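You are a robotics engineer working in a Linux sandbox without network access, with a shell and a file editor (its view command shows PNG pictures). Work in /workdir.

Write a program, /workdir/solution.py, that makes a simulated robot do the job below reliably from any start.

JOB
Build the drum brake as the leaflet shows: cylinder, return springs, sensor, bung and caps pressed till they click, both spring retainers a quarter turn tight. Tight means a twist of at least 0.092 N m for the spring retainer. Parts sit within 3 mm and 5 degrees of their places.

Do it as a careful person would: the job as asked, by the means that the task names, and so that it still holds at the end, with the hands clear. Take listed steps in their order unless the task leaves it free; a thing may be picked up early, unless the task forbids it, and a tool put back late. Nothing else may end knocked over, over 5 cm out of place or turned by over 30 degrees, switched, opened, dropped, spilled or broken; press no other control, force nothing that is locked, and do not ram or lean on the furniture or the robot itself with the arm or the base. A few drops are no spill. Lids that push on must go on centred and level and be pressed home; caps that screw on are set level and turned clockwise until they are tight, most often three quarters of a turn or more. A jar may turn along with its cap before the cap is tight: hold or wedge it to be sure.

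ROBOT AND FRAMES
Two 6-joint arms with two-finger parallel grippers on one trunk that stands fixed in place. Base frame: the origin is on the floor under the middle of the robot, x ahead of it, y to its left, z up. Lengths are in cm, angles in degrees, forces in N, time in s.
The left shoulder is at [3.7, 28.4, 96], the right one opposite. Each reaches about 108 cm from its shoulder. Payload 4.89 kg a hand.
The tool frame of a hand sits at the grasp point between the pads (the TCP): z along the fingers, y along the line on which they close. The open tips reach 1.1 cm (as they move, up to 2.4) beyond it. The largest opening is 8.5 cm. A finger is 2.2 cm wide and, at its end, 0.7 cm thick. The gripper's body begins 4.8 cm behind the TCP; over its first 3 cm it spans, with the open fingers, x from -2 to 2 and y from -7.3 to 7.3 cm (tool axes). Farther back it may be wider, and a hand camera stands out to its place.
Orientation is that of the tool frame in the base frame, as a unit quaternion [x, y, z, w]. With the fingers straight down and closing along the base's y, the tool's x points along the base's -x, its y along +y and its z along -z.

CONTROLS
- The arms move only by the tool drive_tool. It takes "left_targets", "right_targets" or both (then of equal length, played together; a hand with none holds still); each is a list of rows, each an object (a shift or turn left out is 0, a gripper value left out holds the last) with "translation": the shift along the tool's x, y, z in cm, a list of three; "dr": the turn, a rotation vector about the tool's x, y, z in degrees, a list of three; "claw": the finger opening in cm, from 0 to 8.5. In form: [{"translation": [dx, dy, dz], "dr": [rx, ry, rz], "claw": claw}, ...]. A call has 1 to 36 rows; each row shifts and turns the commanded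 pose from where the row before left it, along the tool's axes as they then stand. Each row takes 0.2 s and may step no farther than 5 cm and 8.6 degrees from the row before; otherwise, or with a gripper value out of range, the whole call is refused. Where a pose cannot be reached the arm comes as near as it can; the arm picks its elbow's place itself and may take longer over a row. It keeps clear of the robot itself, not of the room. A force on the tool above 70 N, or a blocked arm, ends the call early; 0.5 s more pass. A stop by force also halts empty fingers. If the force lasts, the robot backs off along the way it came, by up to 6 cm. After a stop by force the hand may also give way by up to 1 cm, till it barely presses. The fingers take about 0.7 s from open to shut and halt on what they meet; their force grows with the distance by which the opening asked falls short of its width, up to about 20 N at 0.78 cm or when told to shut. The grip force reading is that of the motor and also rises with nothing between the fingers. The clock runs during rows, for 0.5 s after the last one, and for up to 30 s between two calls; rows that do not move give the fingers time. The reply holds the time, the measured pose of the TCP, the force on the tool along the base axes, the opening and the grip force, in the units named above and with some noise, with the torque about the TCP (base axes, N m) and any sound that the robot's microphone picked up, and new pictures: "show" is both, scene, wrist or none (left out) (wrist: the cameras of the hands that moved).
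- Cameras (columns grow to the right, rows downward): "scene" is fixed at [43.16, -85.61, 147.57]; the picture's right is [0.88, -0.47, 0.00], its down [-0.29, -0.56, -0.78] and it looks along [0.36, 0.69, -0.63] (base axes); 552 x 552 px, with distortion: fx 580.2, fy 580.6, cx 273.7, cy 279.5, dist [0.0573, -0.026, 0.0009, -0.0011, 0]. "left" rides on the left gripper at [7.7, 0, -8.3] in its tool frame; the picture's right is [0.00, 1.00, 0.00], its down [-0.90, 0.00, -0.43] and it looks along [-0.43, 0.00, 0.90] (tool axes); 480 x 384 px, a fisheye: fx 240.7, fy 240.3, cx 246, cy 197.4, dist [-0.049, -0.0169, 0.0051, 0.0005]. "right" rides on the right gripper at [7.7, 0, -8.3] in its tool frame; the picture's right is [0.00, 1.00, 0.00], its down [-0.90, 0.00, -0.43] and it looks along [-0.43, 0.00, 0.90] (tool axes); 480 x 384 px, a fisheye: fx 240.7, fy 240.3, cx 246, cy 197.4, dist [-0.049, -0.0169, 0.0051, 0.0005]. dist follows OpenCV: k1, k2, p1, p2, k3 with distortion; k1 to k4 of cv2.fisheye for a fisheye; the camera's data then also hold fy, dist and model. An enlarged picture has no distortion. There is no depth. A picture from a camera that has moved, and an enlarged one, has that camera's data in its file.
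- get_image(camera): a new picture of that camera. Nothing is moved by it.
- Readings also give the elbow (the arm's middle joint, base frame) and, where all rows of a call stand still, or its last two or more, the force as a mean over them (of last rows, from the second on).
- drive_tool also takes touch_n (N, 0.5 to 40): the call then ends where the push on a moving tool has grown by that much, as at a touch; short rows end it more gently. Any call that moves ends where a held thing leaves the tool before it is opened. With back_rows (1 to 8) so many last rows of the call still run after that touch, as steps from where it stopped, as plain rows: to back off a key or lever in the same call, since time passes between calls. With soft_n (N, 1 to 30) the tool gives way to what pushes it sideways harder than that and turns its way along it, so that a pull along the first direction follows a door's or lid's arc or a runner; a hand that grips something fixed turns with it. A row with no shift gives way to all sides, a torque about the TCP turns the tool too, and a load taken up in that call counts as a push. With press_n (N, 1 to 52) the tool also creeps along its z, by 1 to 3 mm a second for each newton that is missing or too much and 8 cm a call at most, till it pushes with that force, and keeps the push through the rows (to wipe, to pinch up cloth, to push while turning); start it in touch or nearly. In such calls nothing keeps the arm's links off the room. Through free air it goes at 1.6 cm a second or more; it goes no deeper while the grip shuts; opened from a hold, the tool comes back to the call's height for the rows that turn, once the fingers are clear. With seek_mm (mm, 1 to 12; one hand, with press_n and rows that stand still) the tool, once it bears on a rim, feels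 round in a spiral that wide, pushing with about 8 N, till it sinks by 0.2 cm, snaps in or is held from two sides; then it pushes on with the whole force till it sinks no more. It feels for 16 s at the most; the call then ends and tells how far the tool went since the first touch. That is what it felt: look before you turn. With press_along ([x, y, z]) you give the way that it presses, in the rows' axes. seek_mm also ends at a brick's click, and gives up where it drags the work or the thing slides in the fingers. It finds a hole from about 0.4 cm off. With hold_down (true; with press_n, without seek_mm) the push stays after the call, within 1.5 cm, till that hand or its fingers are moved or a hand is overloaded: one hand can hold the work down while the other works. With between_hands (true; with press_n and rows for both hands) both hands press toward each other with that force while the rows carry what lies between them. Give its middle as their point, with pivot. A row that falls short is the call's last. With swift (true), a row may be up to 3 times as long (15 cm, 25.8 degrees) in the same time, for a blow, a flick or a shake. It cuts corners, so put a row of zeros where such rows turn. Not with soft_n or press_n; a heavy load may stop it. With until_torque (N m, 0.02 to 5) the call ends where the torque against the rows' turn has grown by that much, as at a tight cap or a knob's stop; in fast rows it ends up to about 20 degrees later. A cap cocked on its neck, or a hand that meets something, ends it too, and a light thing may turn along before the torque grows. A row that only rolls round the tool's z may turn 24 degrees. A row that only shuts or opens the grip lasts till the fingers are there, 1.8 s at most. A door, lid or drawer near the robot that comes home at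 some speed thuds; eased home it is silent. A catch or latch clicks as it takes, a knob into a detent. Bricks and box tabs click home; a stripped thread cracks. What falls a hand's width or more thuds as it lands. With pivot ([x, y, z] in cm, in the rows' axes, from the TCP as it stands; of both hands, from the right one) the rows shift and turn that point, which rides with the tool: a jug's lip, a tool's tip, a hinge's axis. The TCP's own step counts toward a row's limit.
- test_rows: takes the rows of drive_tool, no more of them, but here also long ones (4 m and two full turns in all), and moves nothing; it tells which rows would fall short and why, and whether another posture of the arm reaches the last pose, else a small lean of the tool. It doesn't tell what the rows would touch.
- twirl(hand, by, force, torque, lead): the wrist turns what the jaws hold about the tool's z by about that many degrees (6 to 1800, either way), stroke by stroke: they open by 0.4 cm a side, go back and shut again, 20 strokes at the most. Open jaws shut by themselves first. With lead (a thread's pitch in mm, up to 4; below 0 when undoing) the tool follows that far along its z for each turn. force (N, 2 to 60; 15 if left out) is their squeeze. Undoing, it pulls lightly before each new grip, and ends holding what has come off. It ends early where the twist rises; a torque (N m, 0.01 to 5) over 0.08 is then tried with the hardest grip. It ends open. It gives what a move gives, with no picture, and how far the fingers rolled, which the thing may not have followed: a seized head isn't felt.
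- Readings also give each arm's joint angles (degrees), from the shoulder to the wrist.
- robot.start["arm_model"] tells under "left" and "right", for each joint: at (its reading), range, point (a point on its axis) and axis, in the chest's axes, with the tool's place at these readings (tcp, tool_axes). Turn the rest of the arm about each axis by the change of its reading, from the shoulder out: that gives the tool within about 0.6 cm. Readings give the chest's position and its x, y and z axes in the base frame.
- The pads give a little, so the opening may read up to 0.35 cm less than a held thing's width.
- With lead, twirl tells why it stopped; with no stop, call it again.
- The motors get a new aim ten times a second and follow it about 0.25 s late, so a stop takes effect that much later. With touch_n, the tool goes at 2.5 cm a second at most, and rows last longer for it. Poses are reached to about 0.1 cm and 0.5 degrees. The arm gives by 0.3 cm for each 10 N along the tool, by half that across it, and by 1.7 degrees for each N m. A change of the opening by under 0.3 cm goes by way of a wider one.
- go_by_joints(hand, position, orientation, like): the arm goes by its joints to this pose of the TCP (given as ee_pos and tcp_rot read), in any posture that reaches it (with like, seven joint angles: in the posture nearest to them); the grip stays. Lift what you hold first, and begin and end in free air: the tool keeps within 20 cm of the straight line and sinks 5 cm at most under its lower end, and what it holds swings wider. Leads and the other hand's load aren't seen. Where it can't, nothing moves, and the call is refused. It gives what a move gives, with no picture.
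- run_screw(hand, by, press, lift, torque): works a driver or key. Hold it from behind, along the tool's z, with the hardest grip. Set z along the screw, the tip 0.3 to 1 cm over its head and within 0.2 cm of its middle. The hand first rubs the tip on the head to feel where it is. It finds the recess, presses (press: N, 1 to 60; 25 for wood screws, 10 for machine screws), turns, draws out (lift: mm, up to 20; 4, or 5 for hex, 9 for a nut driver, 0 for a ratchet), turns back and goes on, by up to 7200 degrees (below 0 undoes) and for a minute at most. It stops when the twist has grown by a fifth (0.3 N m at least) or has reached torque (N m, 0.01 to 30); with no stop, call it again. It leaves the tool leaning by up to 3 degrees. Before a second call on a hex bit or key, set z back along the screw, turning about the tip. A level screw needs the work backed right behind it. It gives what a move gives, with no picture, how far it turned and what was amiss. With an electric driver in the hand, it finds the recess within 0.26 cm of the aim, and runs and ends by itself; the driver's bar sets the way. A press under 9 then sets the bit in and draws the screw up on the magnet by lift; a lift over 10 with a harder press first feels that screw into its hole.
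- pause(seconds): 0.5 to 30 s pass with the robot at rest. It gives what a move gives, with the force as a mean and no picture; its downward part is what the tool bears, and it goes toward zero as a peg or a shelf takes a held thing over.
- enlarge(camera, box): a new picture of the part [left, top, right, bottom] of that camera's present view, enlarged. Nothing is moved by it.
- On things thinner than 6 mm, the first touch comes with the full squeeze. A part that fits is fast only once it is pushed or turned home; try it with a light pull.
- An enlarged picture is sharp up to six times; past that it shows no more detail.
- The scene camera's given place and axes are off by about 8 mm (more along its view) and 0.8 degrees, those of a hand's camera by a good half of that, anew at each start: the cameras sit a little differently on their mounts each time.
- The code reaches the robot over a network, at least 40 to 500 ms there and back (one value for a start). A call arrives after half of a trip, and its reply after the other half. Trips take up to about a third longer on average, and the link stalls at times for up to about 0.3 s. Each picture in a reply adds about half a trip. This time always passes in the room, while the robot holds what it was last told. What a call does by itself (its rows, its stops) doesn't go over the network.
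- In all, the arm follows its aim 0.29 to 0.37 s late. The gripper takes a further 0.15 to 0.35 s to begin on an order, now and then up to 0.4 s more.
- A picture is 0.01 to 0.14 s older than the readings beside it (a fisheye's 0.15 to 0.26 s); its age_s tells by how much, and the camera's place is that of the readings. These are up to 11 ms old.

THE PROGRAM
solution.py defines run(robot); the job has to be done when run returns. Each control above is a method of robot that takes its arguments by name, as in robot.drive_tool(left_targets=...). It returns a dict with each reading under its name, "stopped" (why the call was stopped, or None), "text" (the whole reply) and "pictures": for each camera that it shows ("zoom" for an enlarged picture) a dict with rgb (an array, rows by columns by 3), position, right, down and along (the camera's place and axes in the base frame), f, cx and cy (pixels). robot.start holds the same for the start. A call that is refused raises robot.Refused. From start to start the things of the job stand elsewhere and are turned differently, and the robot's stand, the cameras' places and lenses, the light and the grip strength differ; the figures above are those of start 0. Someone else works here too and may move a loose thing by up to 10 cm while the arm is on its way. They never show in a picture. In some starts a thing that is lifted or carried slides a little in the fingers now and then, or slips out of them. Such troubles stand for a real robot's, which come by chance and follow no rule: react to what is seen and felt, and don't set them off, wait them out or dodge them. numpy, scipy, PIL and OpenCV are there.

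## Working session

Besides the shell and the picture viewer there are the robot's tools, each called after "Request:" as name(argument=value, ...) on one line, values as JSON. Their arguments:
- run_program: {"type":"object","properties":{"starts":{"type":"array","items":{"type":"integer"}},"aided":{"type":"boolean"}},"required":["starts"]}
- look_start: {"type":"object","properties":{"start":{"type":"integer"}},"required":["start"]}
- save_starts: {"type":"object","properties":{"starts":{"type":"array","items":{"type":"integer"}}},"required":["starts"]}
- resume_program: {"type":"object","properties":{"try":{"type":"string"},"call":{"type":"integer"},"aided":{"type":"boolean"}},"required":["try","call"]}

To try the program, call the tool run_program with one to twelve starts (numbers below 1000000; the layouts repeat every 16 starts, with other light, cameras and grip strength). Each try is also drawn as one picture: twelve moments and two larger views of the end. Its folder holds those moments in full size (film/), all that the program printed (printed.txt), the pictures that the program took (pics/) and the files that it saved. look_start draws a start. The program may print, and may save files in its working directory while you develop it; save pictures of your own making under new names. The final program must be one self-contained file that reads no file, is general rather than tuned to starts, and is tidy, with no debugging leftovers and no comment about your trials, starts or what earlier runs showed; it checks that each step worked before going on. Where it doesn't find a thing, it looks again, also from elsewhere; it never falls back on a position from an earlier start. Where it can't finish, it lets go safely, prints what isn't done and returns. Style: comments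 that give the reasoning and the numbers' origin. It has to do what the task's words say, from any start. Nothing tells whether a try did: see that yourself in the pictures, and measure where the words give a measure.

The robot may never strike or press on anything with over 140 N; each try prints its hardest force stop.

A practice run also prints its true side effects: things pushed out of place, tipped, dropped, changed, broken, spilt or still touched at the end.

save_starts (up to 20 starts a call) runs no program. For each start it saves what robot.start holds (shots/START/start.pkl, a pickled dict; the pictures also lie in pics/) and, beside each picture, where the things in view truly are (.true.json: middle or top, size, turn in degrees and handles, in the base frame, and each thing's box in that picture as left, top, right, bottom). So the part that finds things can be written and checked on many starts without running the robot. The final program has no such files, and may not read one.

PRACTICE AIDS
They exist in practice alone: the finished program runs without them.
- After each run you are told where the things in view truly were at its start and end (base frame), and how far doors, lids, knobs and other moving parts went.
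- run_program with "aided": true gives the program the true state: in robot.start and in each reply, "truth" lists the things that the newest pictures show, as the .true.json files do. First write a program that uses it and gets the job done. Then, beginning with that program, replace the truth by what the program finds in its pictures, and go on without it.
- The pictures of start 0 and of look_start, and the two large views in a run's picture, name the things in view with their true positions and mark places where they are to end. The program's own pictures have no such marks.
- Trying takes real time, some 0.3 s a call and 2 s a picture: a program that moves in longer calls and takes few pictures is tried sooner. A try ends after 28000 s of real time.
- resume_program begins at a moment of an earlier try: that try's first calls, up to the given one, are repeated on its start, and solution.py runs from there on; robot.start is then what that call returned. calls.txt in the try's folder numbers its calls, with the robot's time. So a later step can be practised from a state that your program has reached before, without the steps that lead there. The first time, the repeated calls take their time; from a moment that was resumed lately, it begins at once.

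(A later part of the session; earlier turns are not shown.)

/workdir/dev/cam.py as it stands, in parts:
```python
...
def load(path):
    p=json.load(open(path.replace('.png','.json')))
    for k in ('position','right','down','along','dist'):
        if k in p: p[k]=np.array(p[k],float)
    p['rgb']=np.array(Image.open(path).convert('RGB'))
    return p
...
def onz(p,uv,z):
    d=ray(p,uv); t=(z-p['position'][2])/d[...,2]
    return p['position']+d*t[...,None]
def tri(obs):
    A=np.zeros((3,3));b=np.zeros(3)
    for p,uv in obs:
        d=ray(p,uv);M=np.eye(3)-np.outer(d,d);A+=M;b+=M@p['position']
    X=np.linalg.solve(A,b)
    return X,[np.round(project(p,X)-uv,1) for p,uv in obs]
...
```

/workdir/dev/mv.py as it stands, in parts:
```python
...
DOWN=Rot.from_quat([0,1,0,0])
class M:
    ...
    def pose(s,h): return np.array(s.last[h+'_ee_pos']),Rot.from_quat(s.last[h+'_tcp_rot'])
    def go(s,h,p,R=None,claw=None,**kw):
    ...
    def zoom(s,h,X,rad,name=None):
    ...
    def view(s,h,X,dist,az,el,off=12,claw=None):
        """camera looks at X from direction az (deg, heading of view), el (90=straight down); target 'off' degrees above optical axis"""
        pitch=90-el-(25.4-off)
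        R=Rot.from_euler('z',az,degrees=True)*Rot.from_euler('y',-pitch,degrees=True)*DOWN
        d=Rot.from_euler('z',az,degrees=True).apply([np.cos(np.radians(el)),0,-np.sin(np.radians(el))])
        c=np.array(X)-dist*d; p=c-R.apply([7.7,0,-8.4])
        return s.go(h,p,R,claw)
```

View /workdir/pics/s.png

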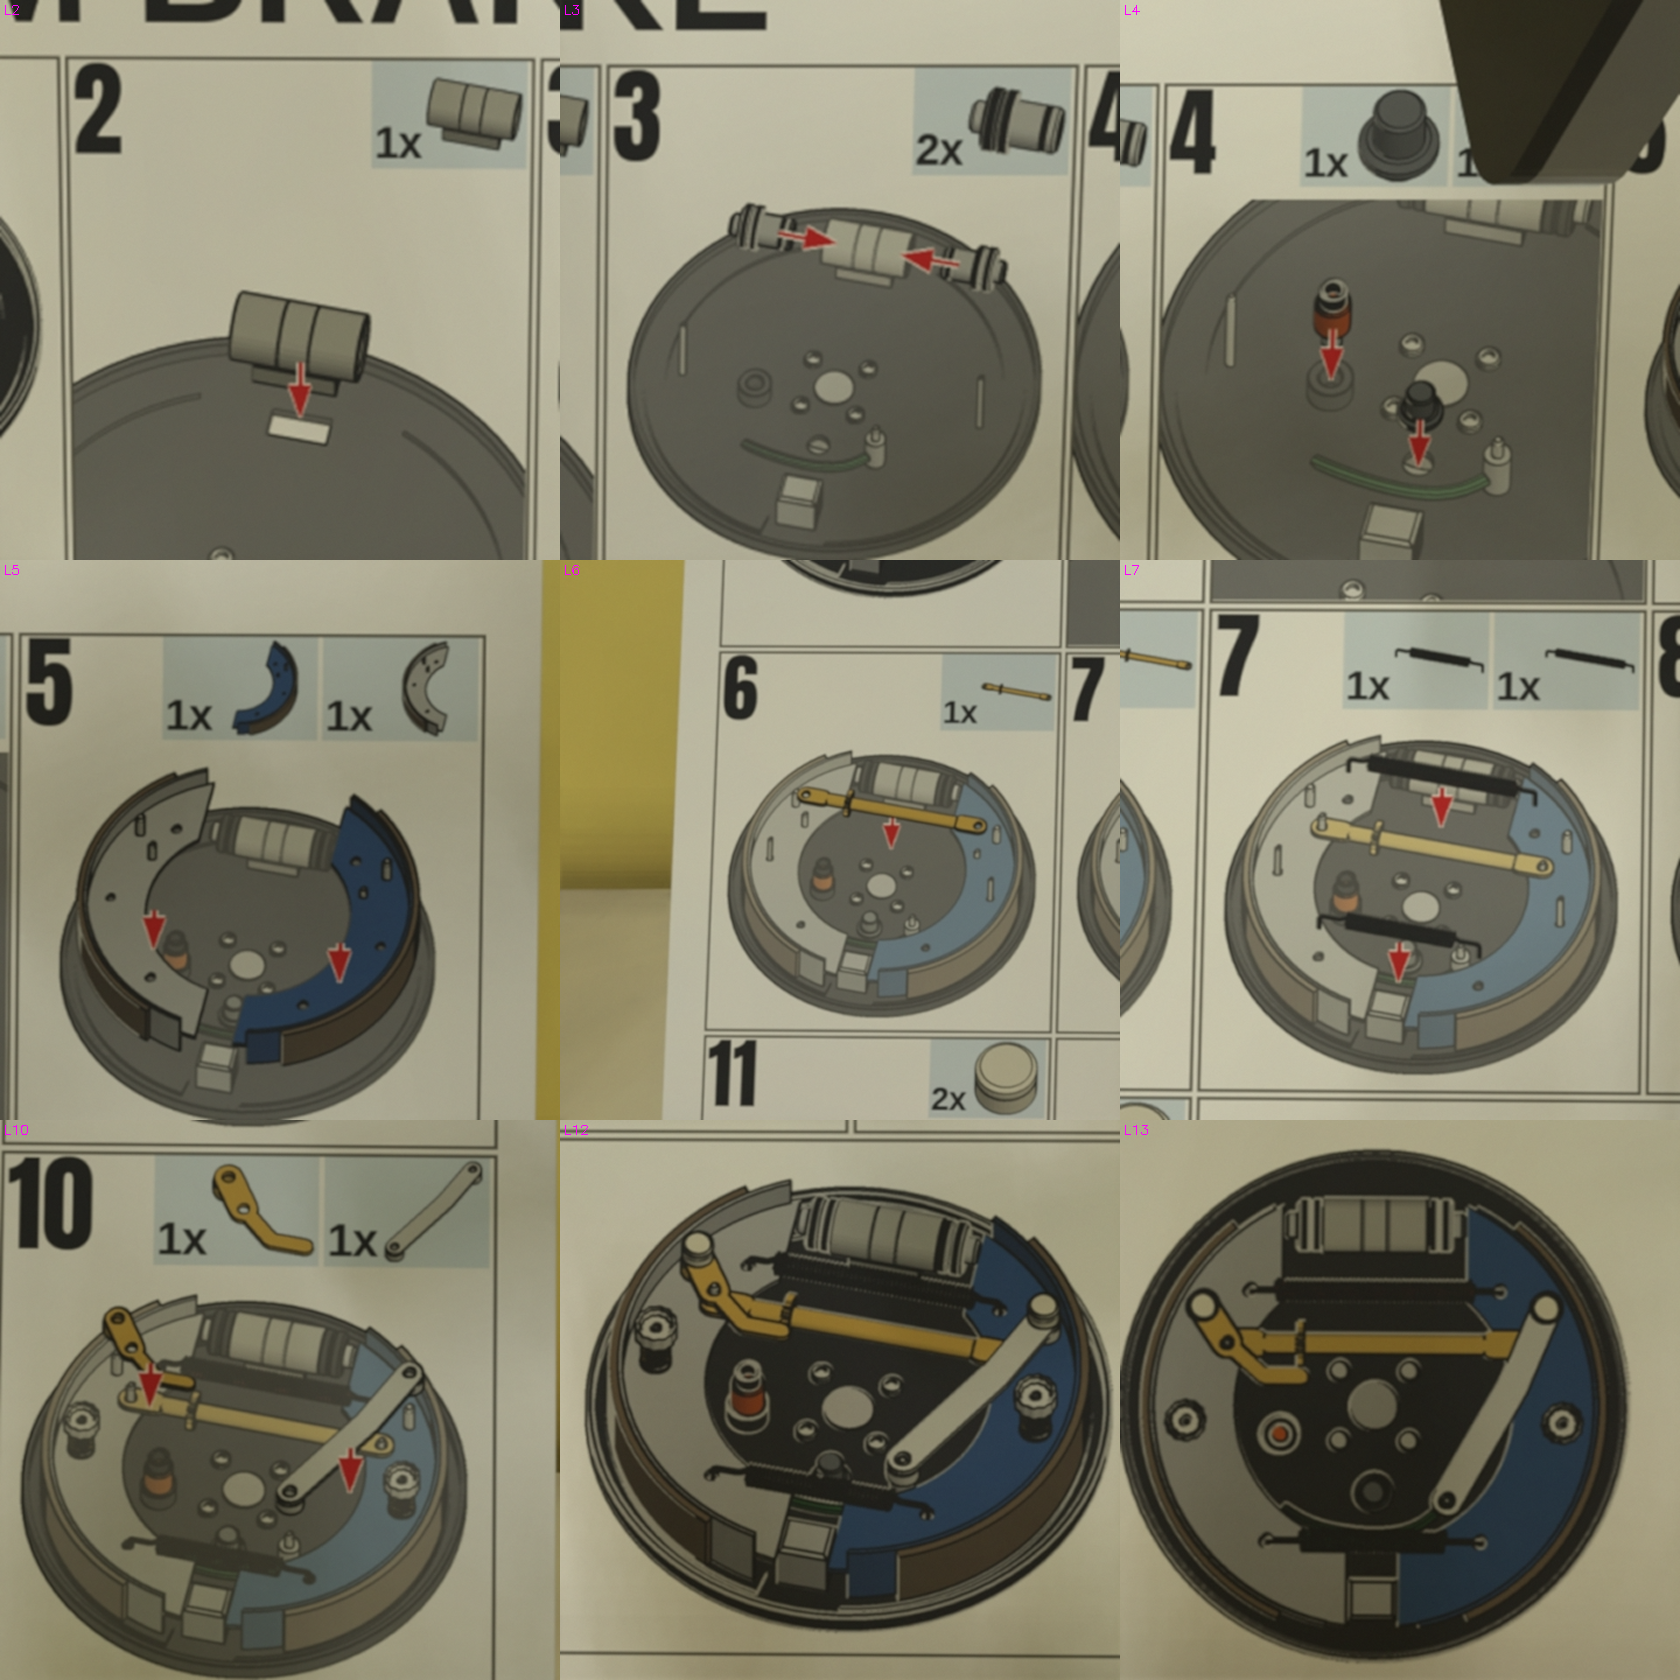

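View /workdir/pics/s2.png

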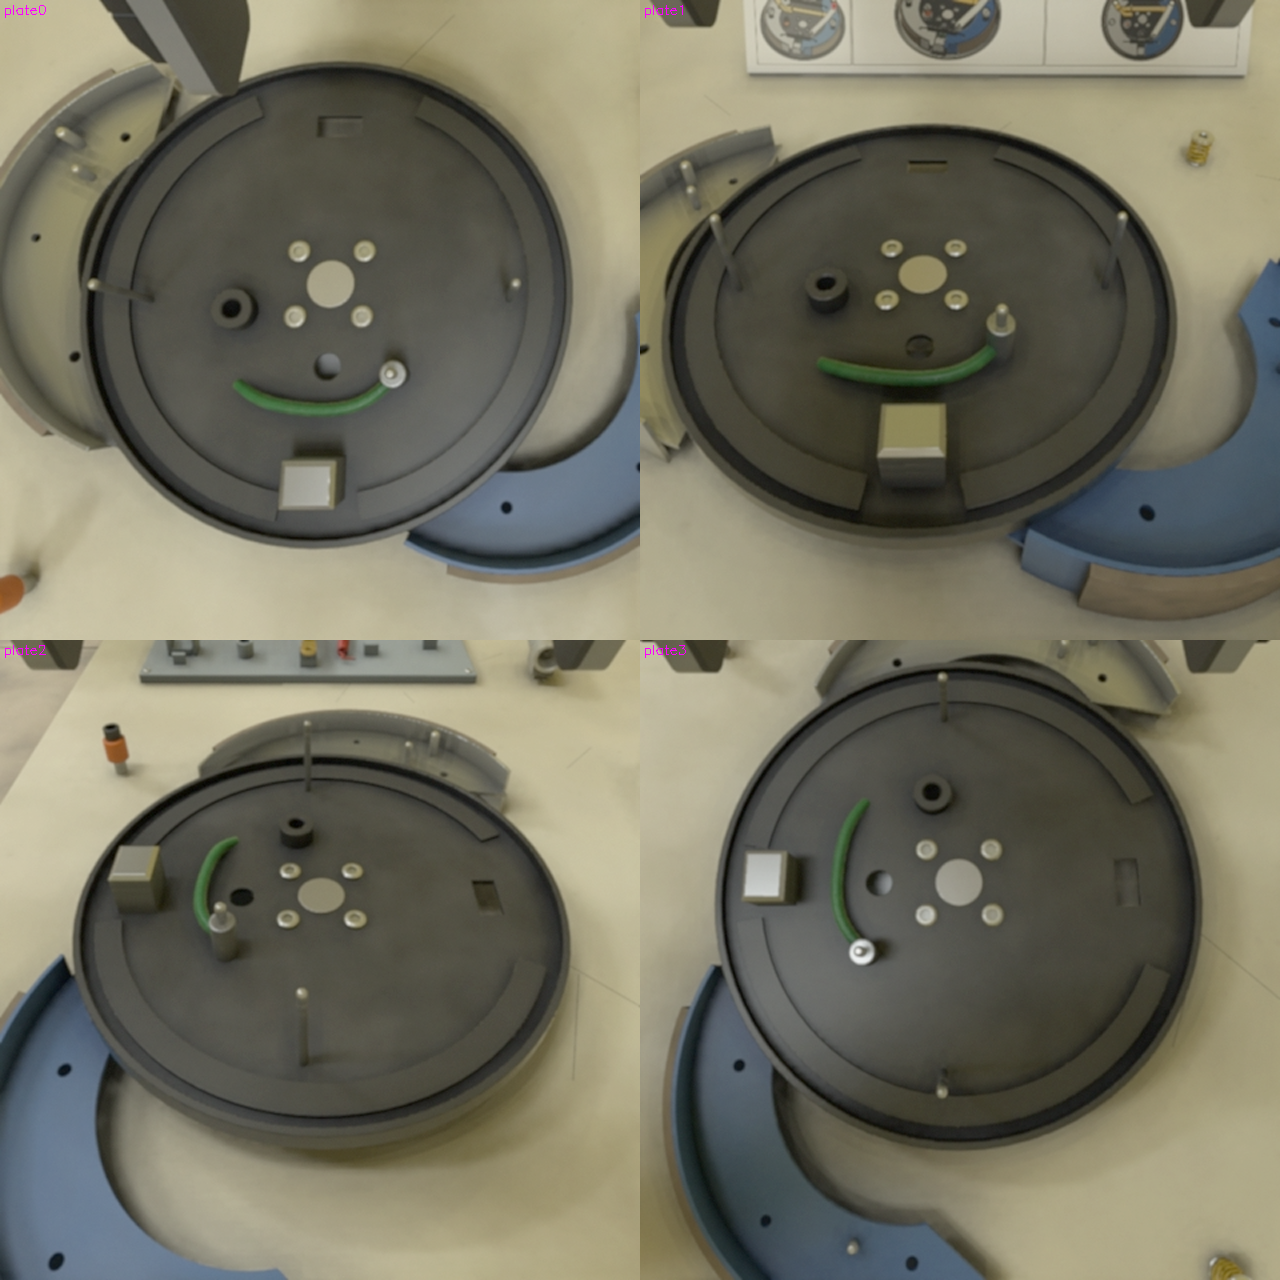

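```bash
cd /workdir/dev; python3 -c "
from cam import *
import pickle
L=lambda n:pickle.load(open('../runs/005_start0/'+n+'.pkl','rb'))
p=L('plate2');f=lambda x,y:[479.5-x*.75,479.5-y*.75]
print(onz(p,f(122,772-640),74))
p=load('../shots/0/pics/000_scene.png');print(onz(p,[277,446],75),onz(p,[355,493],74.4))
print(tri([(L('plate0'),f(331,284)),(L('plate1'),f(923-640,274)),(L('plate2'),f(321,895-640)),(L('plate3'),f(959-640,882-640))]))
print(tri([(L('plate0'),f(515,284)),(L('plate1'),f(1123-640,216)),(L('plate2'),f(302,993-640)),(L('plate3'),f(942-640,1092-640))]))
print(L('plate0')['rgb'].shape,L('plate0')['box'],L('plate0')['f'])
"
cd ..; cat > solution.py <<'EOF'
import sys,os,time
sys.path.insert(0,'/workdir/dev')
from mv import *
def run(robot):
    m=M(robot)
    T=robot.start['truth']
    def shoot(h,name,C,rad,views):
        for i,(az,el,d) in enumerate(views):
            p,R=m.pose(h)
            if p[2]<88: m.go(h,[p[0],p[1],90])
            r=m.view(h,C,d,az,el,off=5)
            if r['stopped']: print(name,i,r['stopped'])
            robot.pause(seconds=.5)
            m.zoom(h,C,rad,f'{name}{i}')
    shoot('left','sensor',[67,12.5,75.7],3.2,((0,90,20),(0,20,20),(-60,45,20)))
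    shoot('left','piston',T[1]['centre'],2.8,((14,90,20),(14,15,20),(-50,35,20),(80,35,20)))
    shoot('left','strut',T[4]['centre'],8.5,((0,90,22),(0,20,22),(60,40,24)))
    shoot('left','red',T[10]['centre'],6.8,((-6,90,22),(-6,55,22)))
    shoot('left','green',T[11]['centre'],6.,((113,90,22),(113,45,22),(-67,30,22)))
    shoot('left','cyl',T[9]['centre'],3.7,((-9,90,22),(-9,25,20),(81,20,20)))
    m.go('left',[60,30,100],DOWN)
    shoot('right','bung',[69.5,-38.5,76],2.6,((0,90,20),(0,12,20)))
    shoot('right','ret',T[12]['centre'],2,((0,90,18),(0,15,18),(60,50,18)))
    shoot('right','hold',T[5]['centre'],2,((0,90,19),(60,15,18)))
    shoot('right','cap',T[14]['centre'],2,((0,90,18),(45,18,18)))
    shoot('right','pawl',T[8]['centre'],4.5,((0,90,20),(-45,20,20),(100,25,20)))
    shoot('right','lever',T[7]['centre'],7,((10,90,22),(10,25,22),(-80,25,22)))
    shoot('right','blue',T[3]['centre'],12,((-40,90,30),(50,25,30)))
EOF
```

```text
[64.82916454 15.39398883 74.        ]
[ 67.30459737 -40.80526513  75.        ] [ 73.45749315 -51.99980987  74.4       ]
(array([80.37665555, -0.87136674, 77.79999316]), [array([ 0.3, -4.6]), array([0.1, 0.1]), array([-1.7,  1.1]), array([-2.5, -1. ])])
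(array([ 79.62819569, -10.09665851,  82.59540382]), [array([-0.6, -4.5]), array([ 0.9, -0.3]), array([-1.8,  2. ]), array([-3.2, -2. ])])
(480, 480, 3) [np.float64(190.97346119578964), np.float64(78.7361088370078), np.float64(386.2590184796283), np.float64(274.0216661208465)] 458.9
```

Request:
run_program(starts=[0], aided=true)

```text
start 0: the program ran to its end; ended at 195 s after 135 calls; force stops 0; side effects: none; picture: runs/006_start0/film.png
truly, at the start (base frame, cm): brake piston middle [77.3, 47.5, 75.2], turned 116.0 degrees; brake piston middle [61.2, 45.0, 75.2], turned -76.0 degrees; silver brake shoe middle [83.1, 12.5, 75.9], turned -99.0 degrees; blue brake shoe middle [73.5, -14.8, 75.9], turned -130.0 degrees; adjuster strut middle [79.5, 36.5, 76.7], turned -90.0 degrees; yellow hold-down spring middle [85.7, -58.2, 75.1], turned 80.0 degrees; yellow hold-down spring middle [93.4, -19.8, 75.1], turned -131.0 degrees; handbrake lever middle [103.8, -40.3, 74.6], turned 40.0 degrees; adjuster pawl middle [89.6, -36.8, 75.3], turned 86.0 degrees; wheel cylinder middle [101.3, 30.0, 76.1], turned -99.0 degrees; red return spring middle [83.6, 36.2, 75.5], turned -96.0 degrees; green return spring middle [95.4, 43.6, 75.2], turned -157.0 degrees; spring retainer middle [73.6, -50.9, 74.4], turned 51.0 degrees; spring retainer middle [77.7, -28.1, 74.4], turned 73.0 degrees; white pivot cap middle [87.8, -51.7, 74.5], turned -141.0 degrees; white pivot cap middle [92.4, -50.2, 74.5], turned 119.0 degrees
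truly, at the end (base frame, cm): brake piston middle [77.3, 47.5, 75.2], turned 116.0 degrees; brake piston middle [61.2, 45.0, 75.2], turned -76.0 degrees; silver brake shoe middle [83.1, 12.5, 75.9], turned -99.0 degrees; blue brake shoe middle [73.5, -14.8, 75.9], turned -130.0 degrees; adjuster strut middle [79.5, 36.5, 76.7], turned -90.0 degrees; yellow hold-down spring middle [85.7, -58.2, 75.1], turned 80.0 degrees; yellow hold-down spring middle [93.4, -19.8, 75.1], turned -131.0 degrees; handbrake lever middle [103.8, -40.3, 74.6], turned 40.0 degrees; adjuster pawl middle [89.6, -36.8, 75.3], turned 86.0 degrees; wheel cylinder middle [101.3, 30.0, 76.1], turned -99.0 degrees; red return spring middle [83.6, 36.2, 75.5], turned -96.0 degrees; green return spring middle [95.4, 43.6, 75.2], turned -157.0 degrees; spring retainer middle [73.6, -50.9, 74.4], turned 51.0 degrees; spring retainer middle [77.7, -28.1, 74.4], turned 73.0 degrees; white pivot cap middle [87.8, -51.7, 74.5], turned -141.0 degrees; white pivot cap middle [92.4, -50.2, 74.5], turned 119.0 degrees
```

```bash
cd /workdir/runs/006_start0; cat printed.txt; python3 ../../dev/sheet.py -r -g .8 -c 4 -s 440 sensor?.pkl piston?.pkl strut?.pkl red0.pkl green[01].pkl cyl?.pkl; python3 ../../dev/sheet.py -r -c 4 -s 440 -g 0.8 bung?.pkl ret?.pkl hold?.pkl cap?.pkl pawl?.pkl lever?.pkl blue1.pkl -o /workdir/pics/s2.png
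```

```text
(no output)
```

View /workdir/pics/s.png

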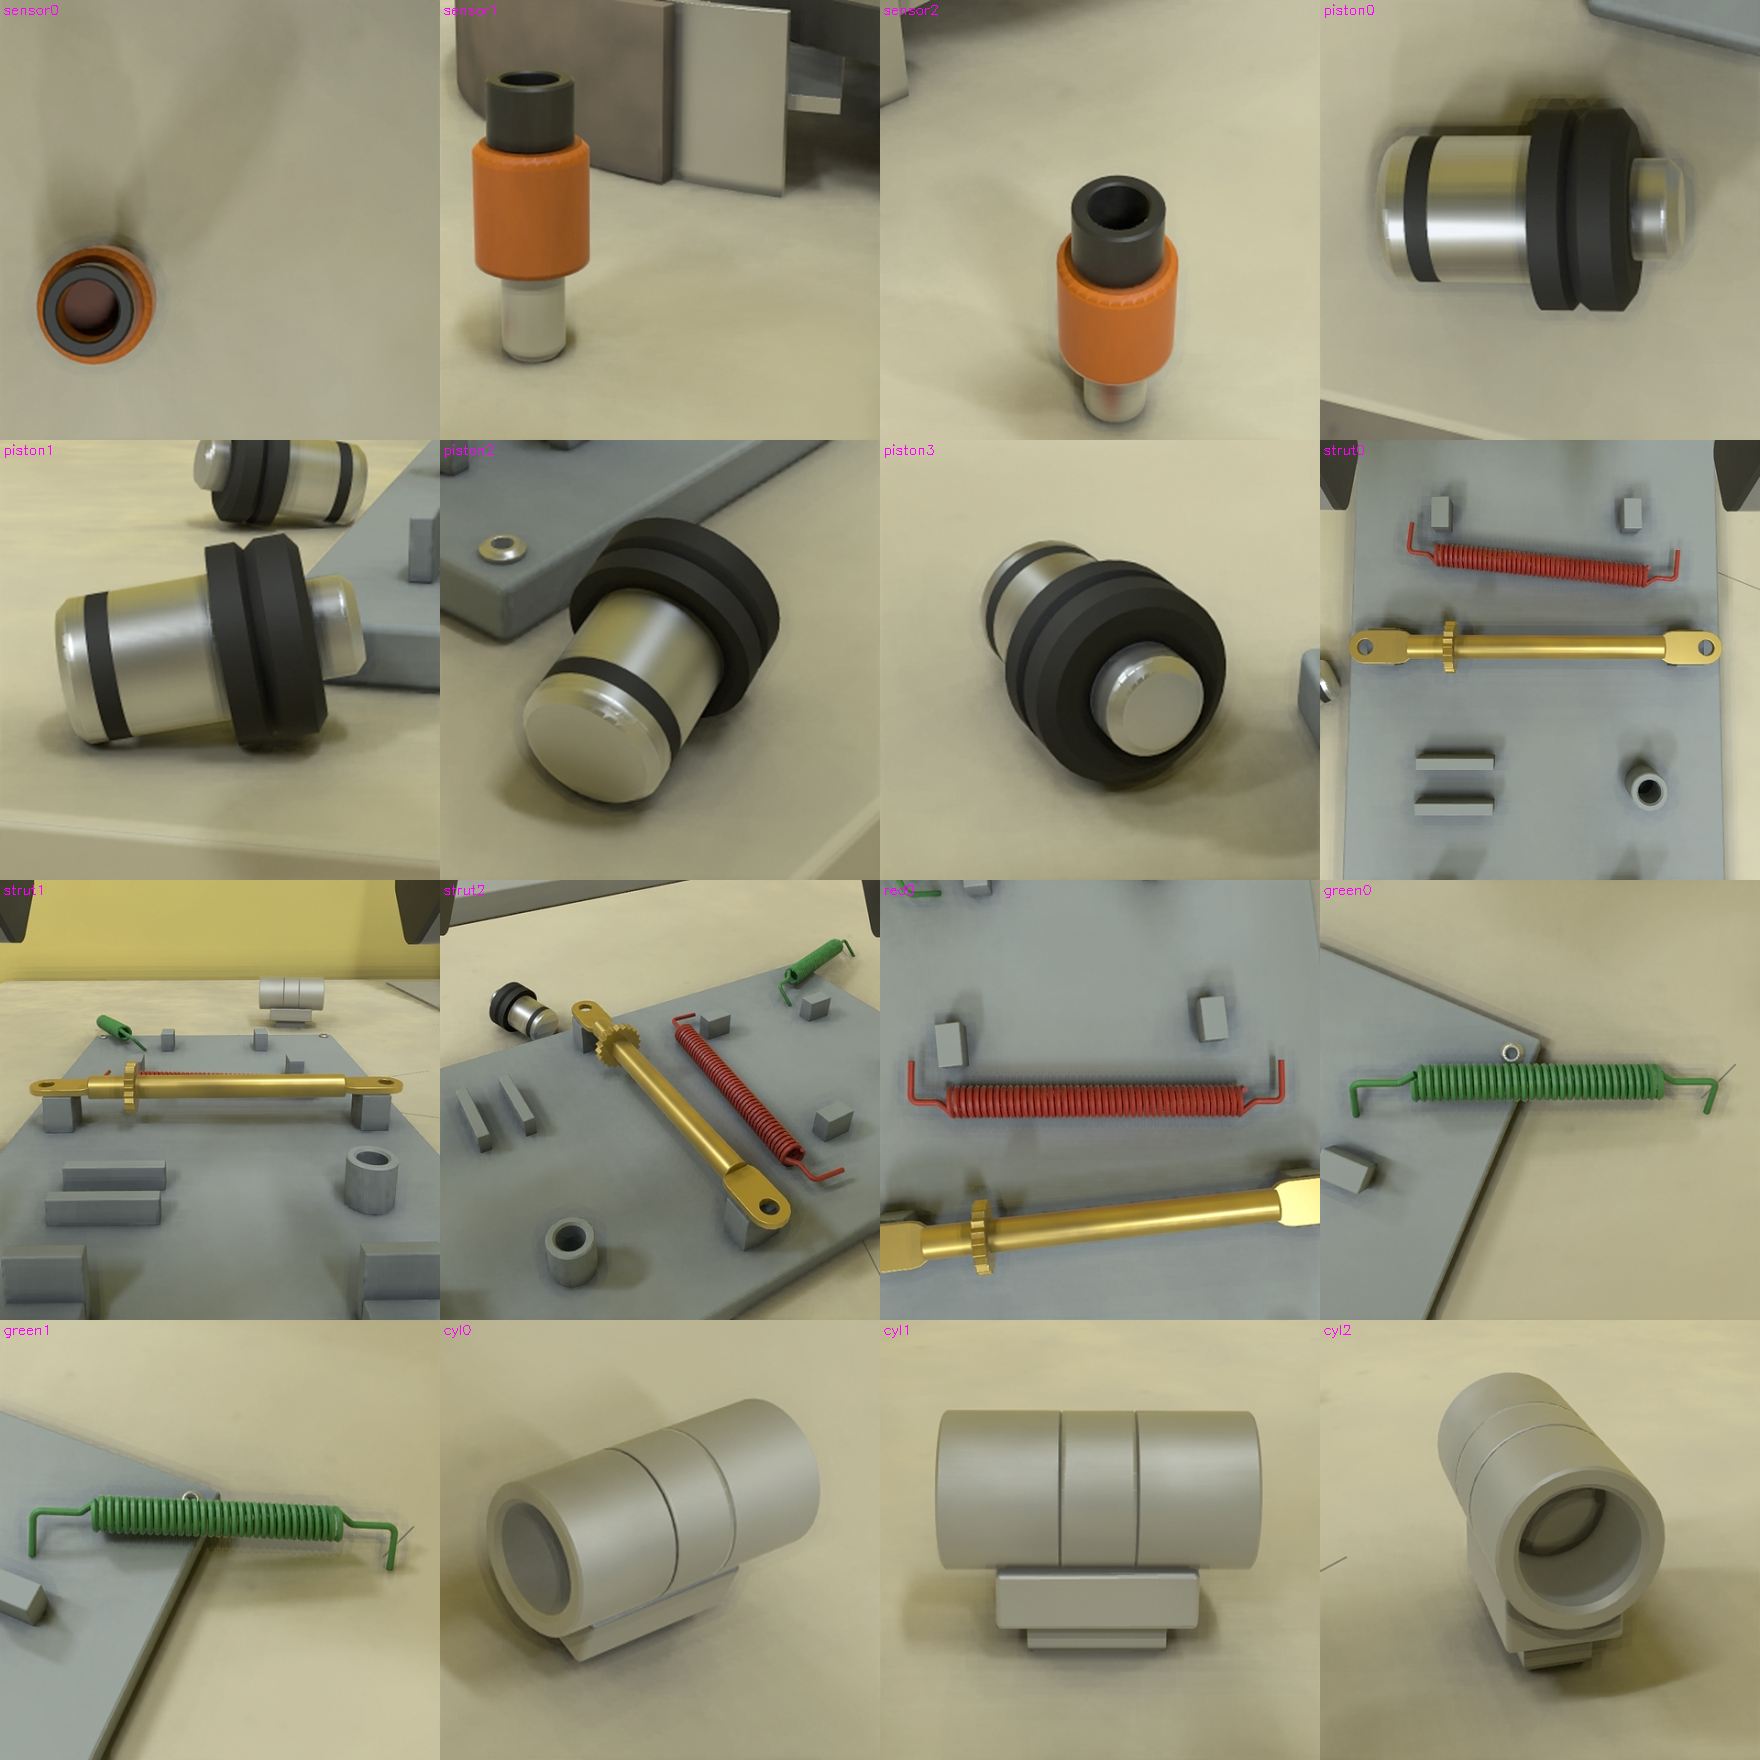

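View /workdir/pics/s2.png

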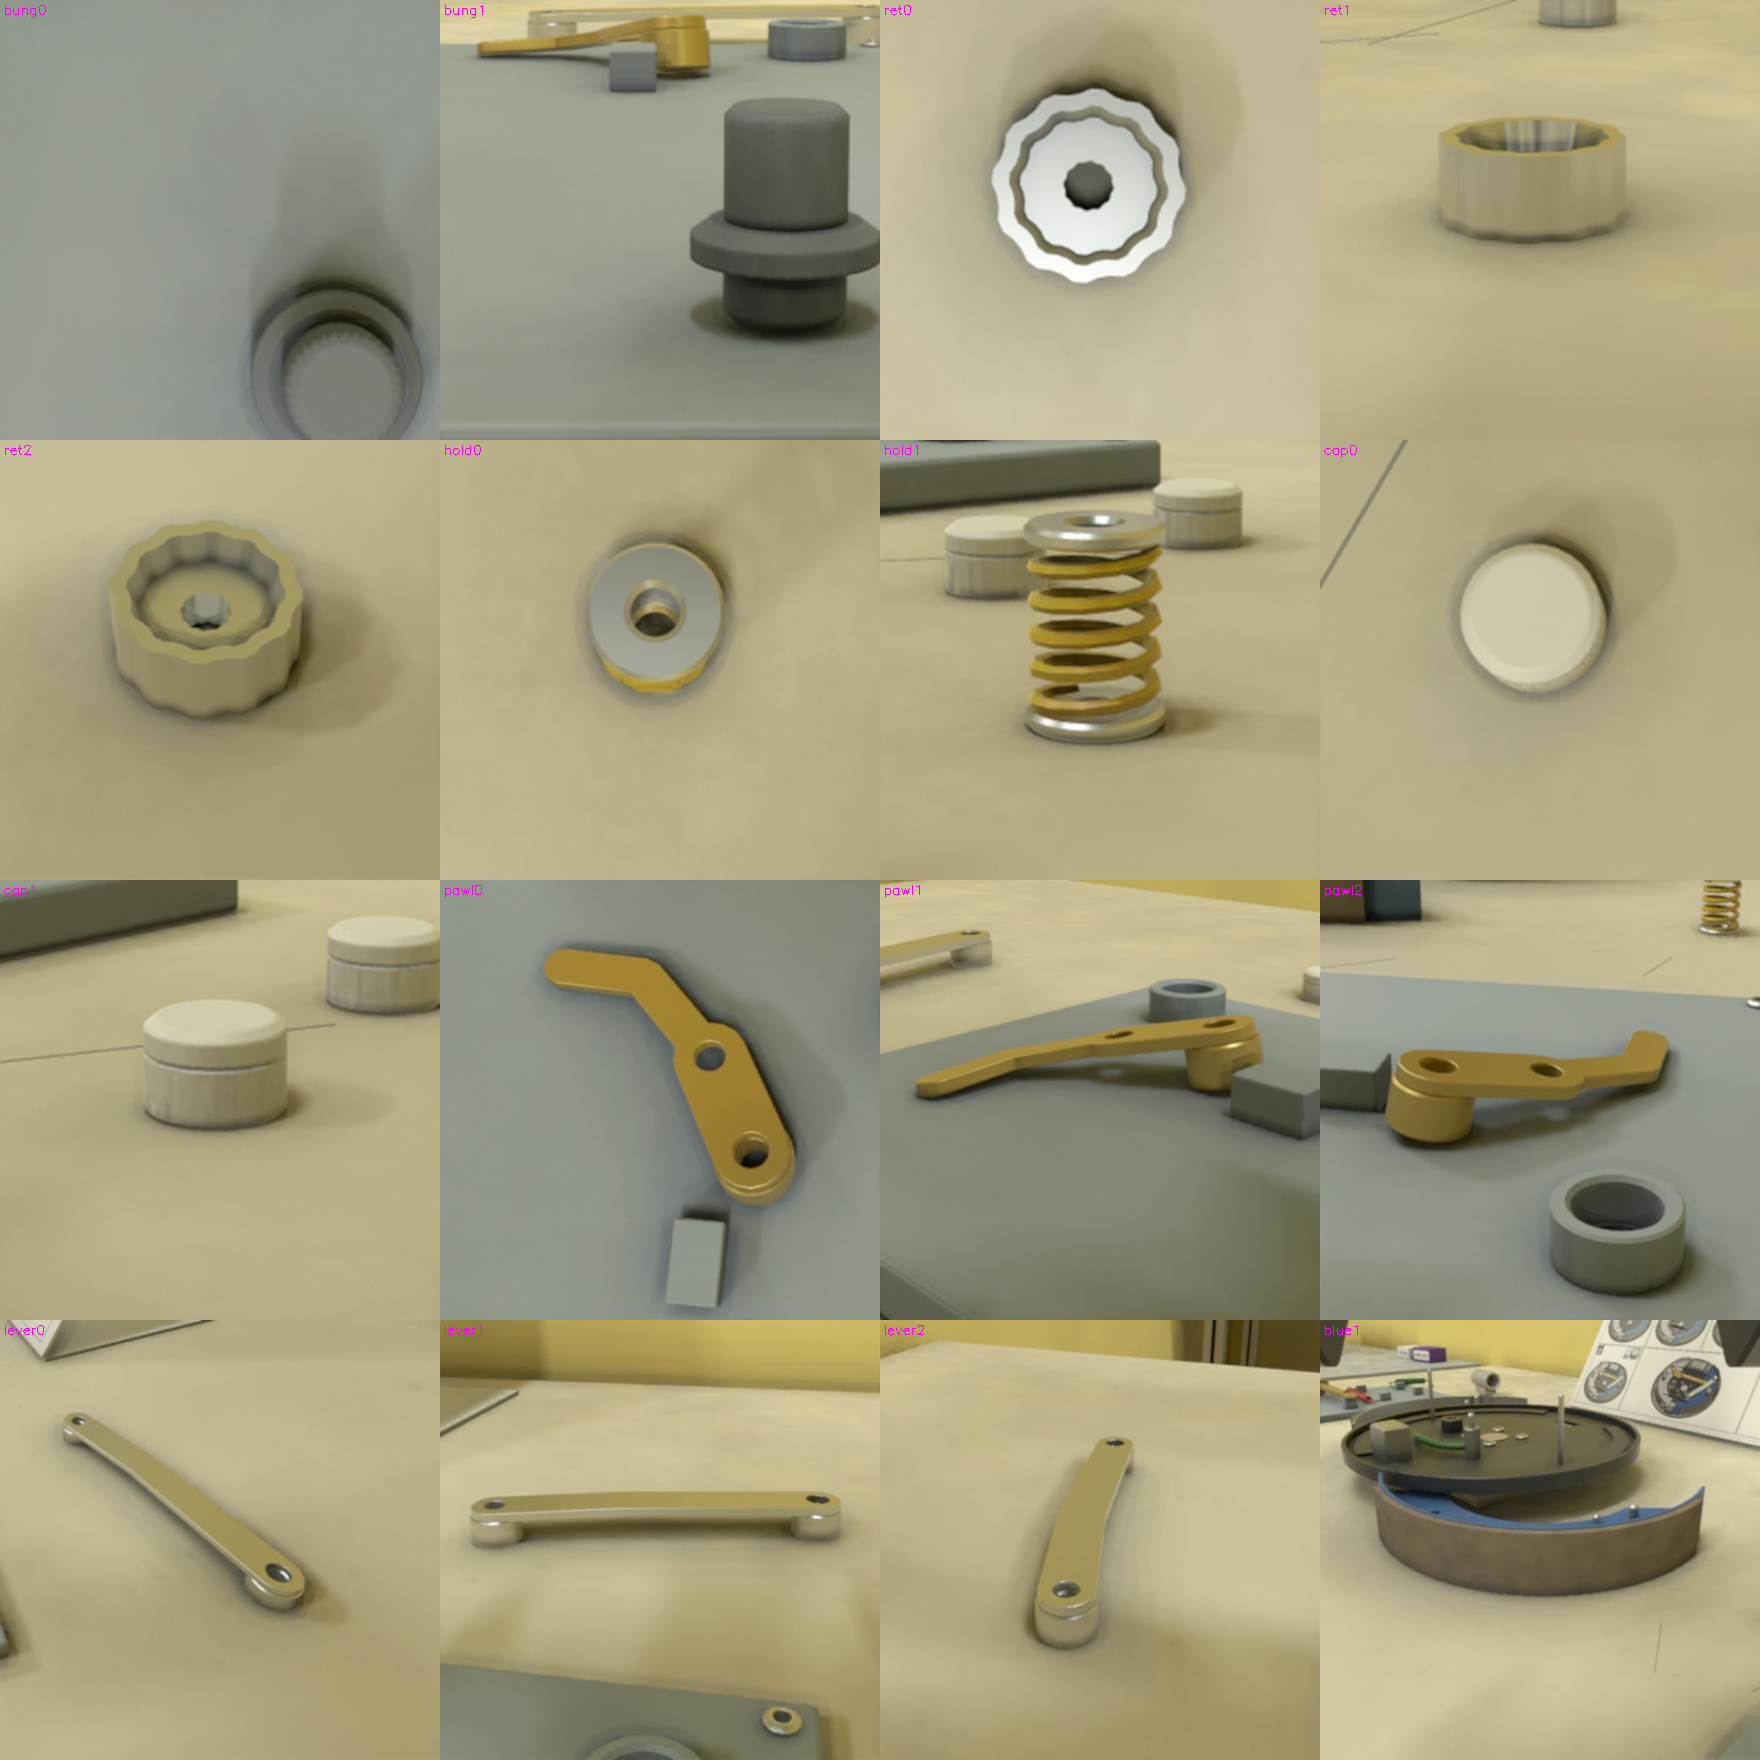

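```bash
cd /workdir/dev; python3 - <<'EOF'
from cam import *
import pickle,glob
from scipy.spatial.transform import Rotation as Rot
np.set_printoptions(precision=3,suppress=True,linewidth=150)
for h in('left','right'):
    A=[]
    for f in sorted(glob.glob('../runs/006_start0/*.pkl')):
        p=pickle.load(open(f,'rb'))
        if p['hand']!=h: continue
        R=Rot.from_quat(p['quat']);A.append(np.r_[R.inv().apply(p['position']-p['tcp']),R.inv().apply(p['along']),R.inv().apply(p['right'])])
    print(h,np.mean(A,0),np.std(A,0))
for s in range(6):
    d=pickle.load(open(f'../shots/{s}/start.pkl','rb'))
    for h in('left','right'):
        p=d['pictures'][h];R=Rot.from_quat(d[h+'_tcp_rot']);print(s,h,R.inv().apply(p['position']-d[h+'_ee_pos']),R.inv().apply(p['along']),p['f'],p['cx'],p['cy'],p['rgb'].shape,p['model'])
EOF
cd ..; cat > solution.py <<'EOF'
import sys,os,time
sys.path.insert(0,'/workdir/dev')
from mv import *
def run(robot):
    m=M(robot)
    t0=time.time()
    C=np.array([80.4,-.9,77.8])
    rng=np.random.default_rng(0)
    h='right'
    def show(tag,r): print(tag,r['time_s'],r[h+'_ee_pos'],r[h+'_tcp_rot'],r[h+'_wrist_force'],r['stopped'],round(time.time()-t0,1))
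    show('go',m.go(h,[70,-20,90]))
    for i in range(3): show('zero',robot.drive_tool(right_targets=[{}]))
    for i in range(6): show('+.02',robot.drive_tool(right_targets=[{'translation':[.02,.02,.02]}]))
    for i in range(6): show('-.02',robot.drive_tool(right_targets=[{'translation':[-.02,-.02,-.02]}]))
    for s in (1,-1,-1,1): show(s,robot.drive_tool(right_targets=[{'translation':[s,s,s]}]*2+[{}]))
    m.last=robot.pause(seconds=1);show('p',m.last)
    for h in('right','left'):
        i=0
        for az in (0,50,100,50,0,-50,-100):
            for k in range(4):
                d=(14,20,32,17)[k];el=(rng.uniform(45,70),rng.uniform(50,95),rng.uniform(50,90),rng.uniform(35,60))[k];off=rng.uniform(-12,25)
                r=m.view(h,C+np.r_[rng.uniform(-1,1,2)*d*.1,0],d,az,el,off=off)
                if r['stopped']: print(r['stopped'])
                m.last=robot.pause(seconds=.5)
                m.zoom(h,C,3.3,f'cal_{h}{i:02d}');
                if k in(1,2): m.zoom(h,C,13,f'wide_{h}{i:02d}')
                i+=1
        m.go(h,m.pose(h)[0]+[0,0,8])
        m.go(h,[60,35 if h=='left' else -35,105],DOWN)
    print(time.time()-t0)
EOF
```

```text
left [ 7.657 -0.029 -8.412 -0.429  0.     0.903 -0.     1.    -0.   ] [0.07  0.044 0.039 0.001 0.001 0.001 0.001 0.    0.001]
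right [ 7.699  0.007 -8.341 -0.429  0.001  0.903 -0.     1.    -0.001] [0.064 0.038 0.028 0.002 0.001 0.001 0.002 0.    0.002]
0 left [ 7.71 -0.02 -8.43] [-0.428  0.001  0.903] 240.7 246.0 197.4 (384, 480, 3) fisheye
0 right [ 7.72  0.   -8.36] [-0.429  0.001  0.903] 240.7 246.0 197.4 (384, 480, 3) fisheye
1 left [ 7.7   0.   -8.37] [-0.431 -0.002  0.902] 240.7 246.0 197.4 (384, 480, 3) fisheye
1 right [ 7.8    0.024 -8.31 ] [-0.432 -0.001  0.902] 240.7 246.0 197.4 (384, 480, 3) fisheye
2 left [ 7.68  0.04 -8.37] [-0.43   0.001  0.902] 240.7 246.0 197.4 (384, 480, 3) fisheye
2 right [ 7.66   0.007 -8.36 ] [-0.431 -0.001  0.902] 240.7 246.0 197.4 (384, 480, 3) fisheye
3 left [ 7.65 -0.01 -8.4 ] [-0.43   0.001  0.903] 240.7 246.0 197.4 (384, 480, 3) fisheye
3 right [ 7.7  -0.05 -8.34] [-0.43   0.001  0.903] 240.7 246.0 197.4 (384, 480, 3) fisheye
4 left [ 7.7  -0.03 -8.44] [-0.432  0.001  0.902] 240.7 246.0 197.4 (384, 480, 3) fisheye
4 right [ 7.73  -0.017 -8.34 ] [-0.432  0.002  0.902] 240.7 246.0 197.4 (384, 480, 3) fisheye
5 left [ 7.72 -0.02 -8.42] [-0.43   0.     0.903] 240.7 246.0 197.4 (384, 480, 3) fisheye
5 right [ 7.69  0.03 -8.37] [-0.43   0.     0.903] 240.7 246.0 197.4 (384, 480, 3) fisheye
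```

Request:
run_program(starts=[0], aided=true)

```text
start 0: the program ran to its end; ended at 227 s after 221 calls; force stops 0; side effects: none; picture: runs/007_start0/film.png
truly, at the start (base frame, cm): brake piston middle [77.3, 47.5, 75.2], turned 116.0 degrees; brake piston middle [61.2, 45.0, 75.2], turned -76.0 degrees; silver brake shoe middle [83.1, 12.5, 75.9], turned -99.0 degrees; blue brake shoe middle [73.5, -14.8, 75.9], turned -130.0 degrees; adjuster strut middle [79.5, 36.5, 76.7], turned -90.0 degrees; yellow hold-down spring middle [85.7, -58.2, 75.1], turned 80.0 degrees; yellow hold-down spring middle [93.4, -19.8, 75.1], turned -131.0 degrees; handbrake lever middle [103.8, -40.3, 74.6], turned 40.0 degrees; adjuster pawl middle [89.6, -36.8, 75.3], turned 86.0 degrees; wheel cylinder middle [101.3, 30.0, 76.1], turned -99.0 degrees; red return spring middle [83.6, 36.2, 75.5], turned -96.0 degrees; green return spring middle [95.4, 43.6, 75.2], turned -157.0 degrees; spring retainer middle [73.6, -50.9, 74.4], turned 51.0 degrees; spring retainer middle [77.7, -28.1, 74.4], turned 73.0 degrees; white pivot cap middle [87.8, -51.7, 74.5], turned -141.0 degrees; white pivot cap middle [92.4, -50.2, 74.5], turned 119.0 degrees
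truly, at the end (base frame, cm): brake piston middle [77.3, 47.5, 75.2], turned 116.0 degrees; brake piston middle [61.2, 45.0, 75.2], turned -76.0 degrees; silver brake shoe middle [83.1, 12.5, 75.9], turned -99.0 degrees; blue brake shoe middle [73.5, -14.8, 75.9], turned -130.0 degrees; adjuster strut middle [79.5, 36.5, 76.7], turned -90.0 degrees; yellow hold-down spring middle [85.7, -58.2, 75.1], turned 80.0 degrees; yellow hold-down spring middle [93.4, -19.8, 75.1], turned -131.0 degrees; handbrake lever middle [103.8, -40.3, 74.6], turned 40.0 degrees; adjuster pawl middle [89.6, -36.8, 75.3], turned 86.0 degrees; wheel cylinder middle [101.3, 30.0, 76.1], turned -99.0 degrees; red return spring middle [83.6, 36.2, 75.5], turned -96.0 degrees; green return spring middle [95.4, 43.6, 75.2], turned -157.0 degrees; spring retainer middle [73.6, -50.9, 74.4], turned 51.0 degrees; spring retainer middle [77.7, -28.1, 74.4], turned 73.0 degrees; white pivot cap middle [87.8, -51.7, 74.5], turned -141.0 degrees; white pivot cap middle [92.4, -50.2, 74.5], turned 119.0 degrees
go 2.2 [70.01, -19.96, 89.97] [0.0, 1.0, -0.001, -0.001] [-0.8, 0.5, 0.4] None 0.8
zero 3.3 [70.04, -19.96, 89.92] [0.0, 1.0, 0.0, 0.0] [0.0, 0.6, 0.1] None 1.2
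zero 4.3 [70.04, -19.96, 89.92] [0.0, 1.0, 0.0, 0.0] [-0.1, 0.5, -0.5] None 1.6
zero 5.4 [70.04, -19.96, 89.93] [0.0, 1.0, 0.0, 0.0] [-0.9, 0.2, -0.3] None 1.9
+.02 6.4 [70.04, -19.96, 89.93] [0.0, 1.0, 0.0, 0.0] [0.5, -0.5, -0.4] None 2.7
+.02 7.5 [69.96, -19.9, 89.91] [0.0, 1.0, 0.0, 0.0] [0.5, -0.2, 0.0] None 3.1
+.02 8.5 [69.97, -19.91, 89.91] [0.0, 1.0, 0.0, 0.0] [-0.4, -0.2, 0.4] None 3.5
+.02 9.6 [69.97, -19.91, 89.91] [0.0, 1.0, 0.0, 0.0] [0.2, 0.4, 0.2] None 3.9
+.02 10.7 [69.88, -19.86, 89.91] [0.0, 1.0, 0.0, 0.0] [-1.0, 0.7, 0.5] None 4.4
+.02 11.7 [69.88, -19.87, 89.91] [0.0, 1.0, 0.0, 0.0] [0.0, 0.5, -0.4] None 5.0
-.02 12.8 [69.82, -19.94, 89.93] [0.0, 1.0, 0.0, 0.0] [-0.2, 0.1, 0.2] None 5.4
-.02 13.9 [69.82, -19.94, 89.93] [0.0, 1.0, 0.0, 0.0] [-0.3, -0.3, 0.2] None 5.8
-.02 14.9 [69.92, -20.01, 89.92] [0.0, 1.0, 0.0, 0.0] [-0.3, 0.4, -0.2] None 6.1
-.02 16.0 [69.91, -20.01, 89.92] [0.0, 1.0, 0.0, 0.0] [0.3, -0.2, 0.0] None 6.6
-.02 17.1 [69.91, -20.01, 89.92] [0.0, 1.0, 0.0, 0.0] [0.0, -0.3, 0.3] None 7.2
-.02 18.2 [70.0, -20.06, 90.02] [0.0, 1.0, 0.0, 0.0] [-0.5, 0.9, 0.4] None 7.7
1 19.6 [68.02, -17.99, 88.15] [0.0, 1.0, 0.0, 0.0] [0.0, 0.7, -0.2] None 8.3
-1 21.1 [70.02, -19.93, 90.08] [0.0, 1.0, 0.0, 0.0] [0.0, -0.1, -0.3] None 8.9
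-1 22.5 [71.98, -21.99, 91.92] [0.0, 1.0, 0.0, 0.0] [-0.2, 0.1, 0.1] None 9.8
1 24.0 [69.99, -19.94, 89.92] [0.0, 1.0, 0.0, 0.0] [0.0, 0.6, 0.4] None 10.4
p 25.7 [70.0, -19.96, 89.91] [0.0, 1.0, 0.0, 0.0] [-0.4, 0.1, -0.9] None 11.0
152.41083025932312
```

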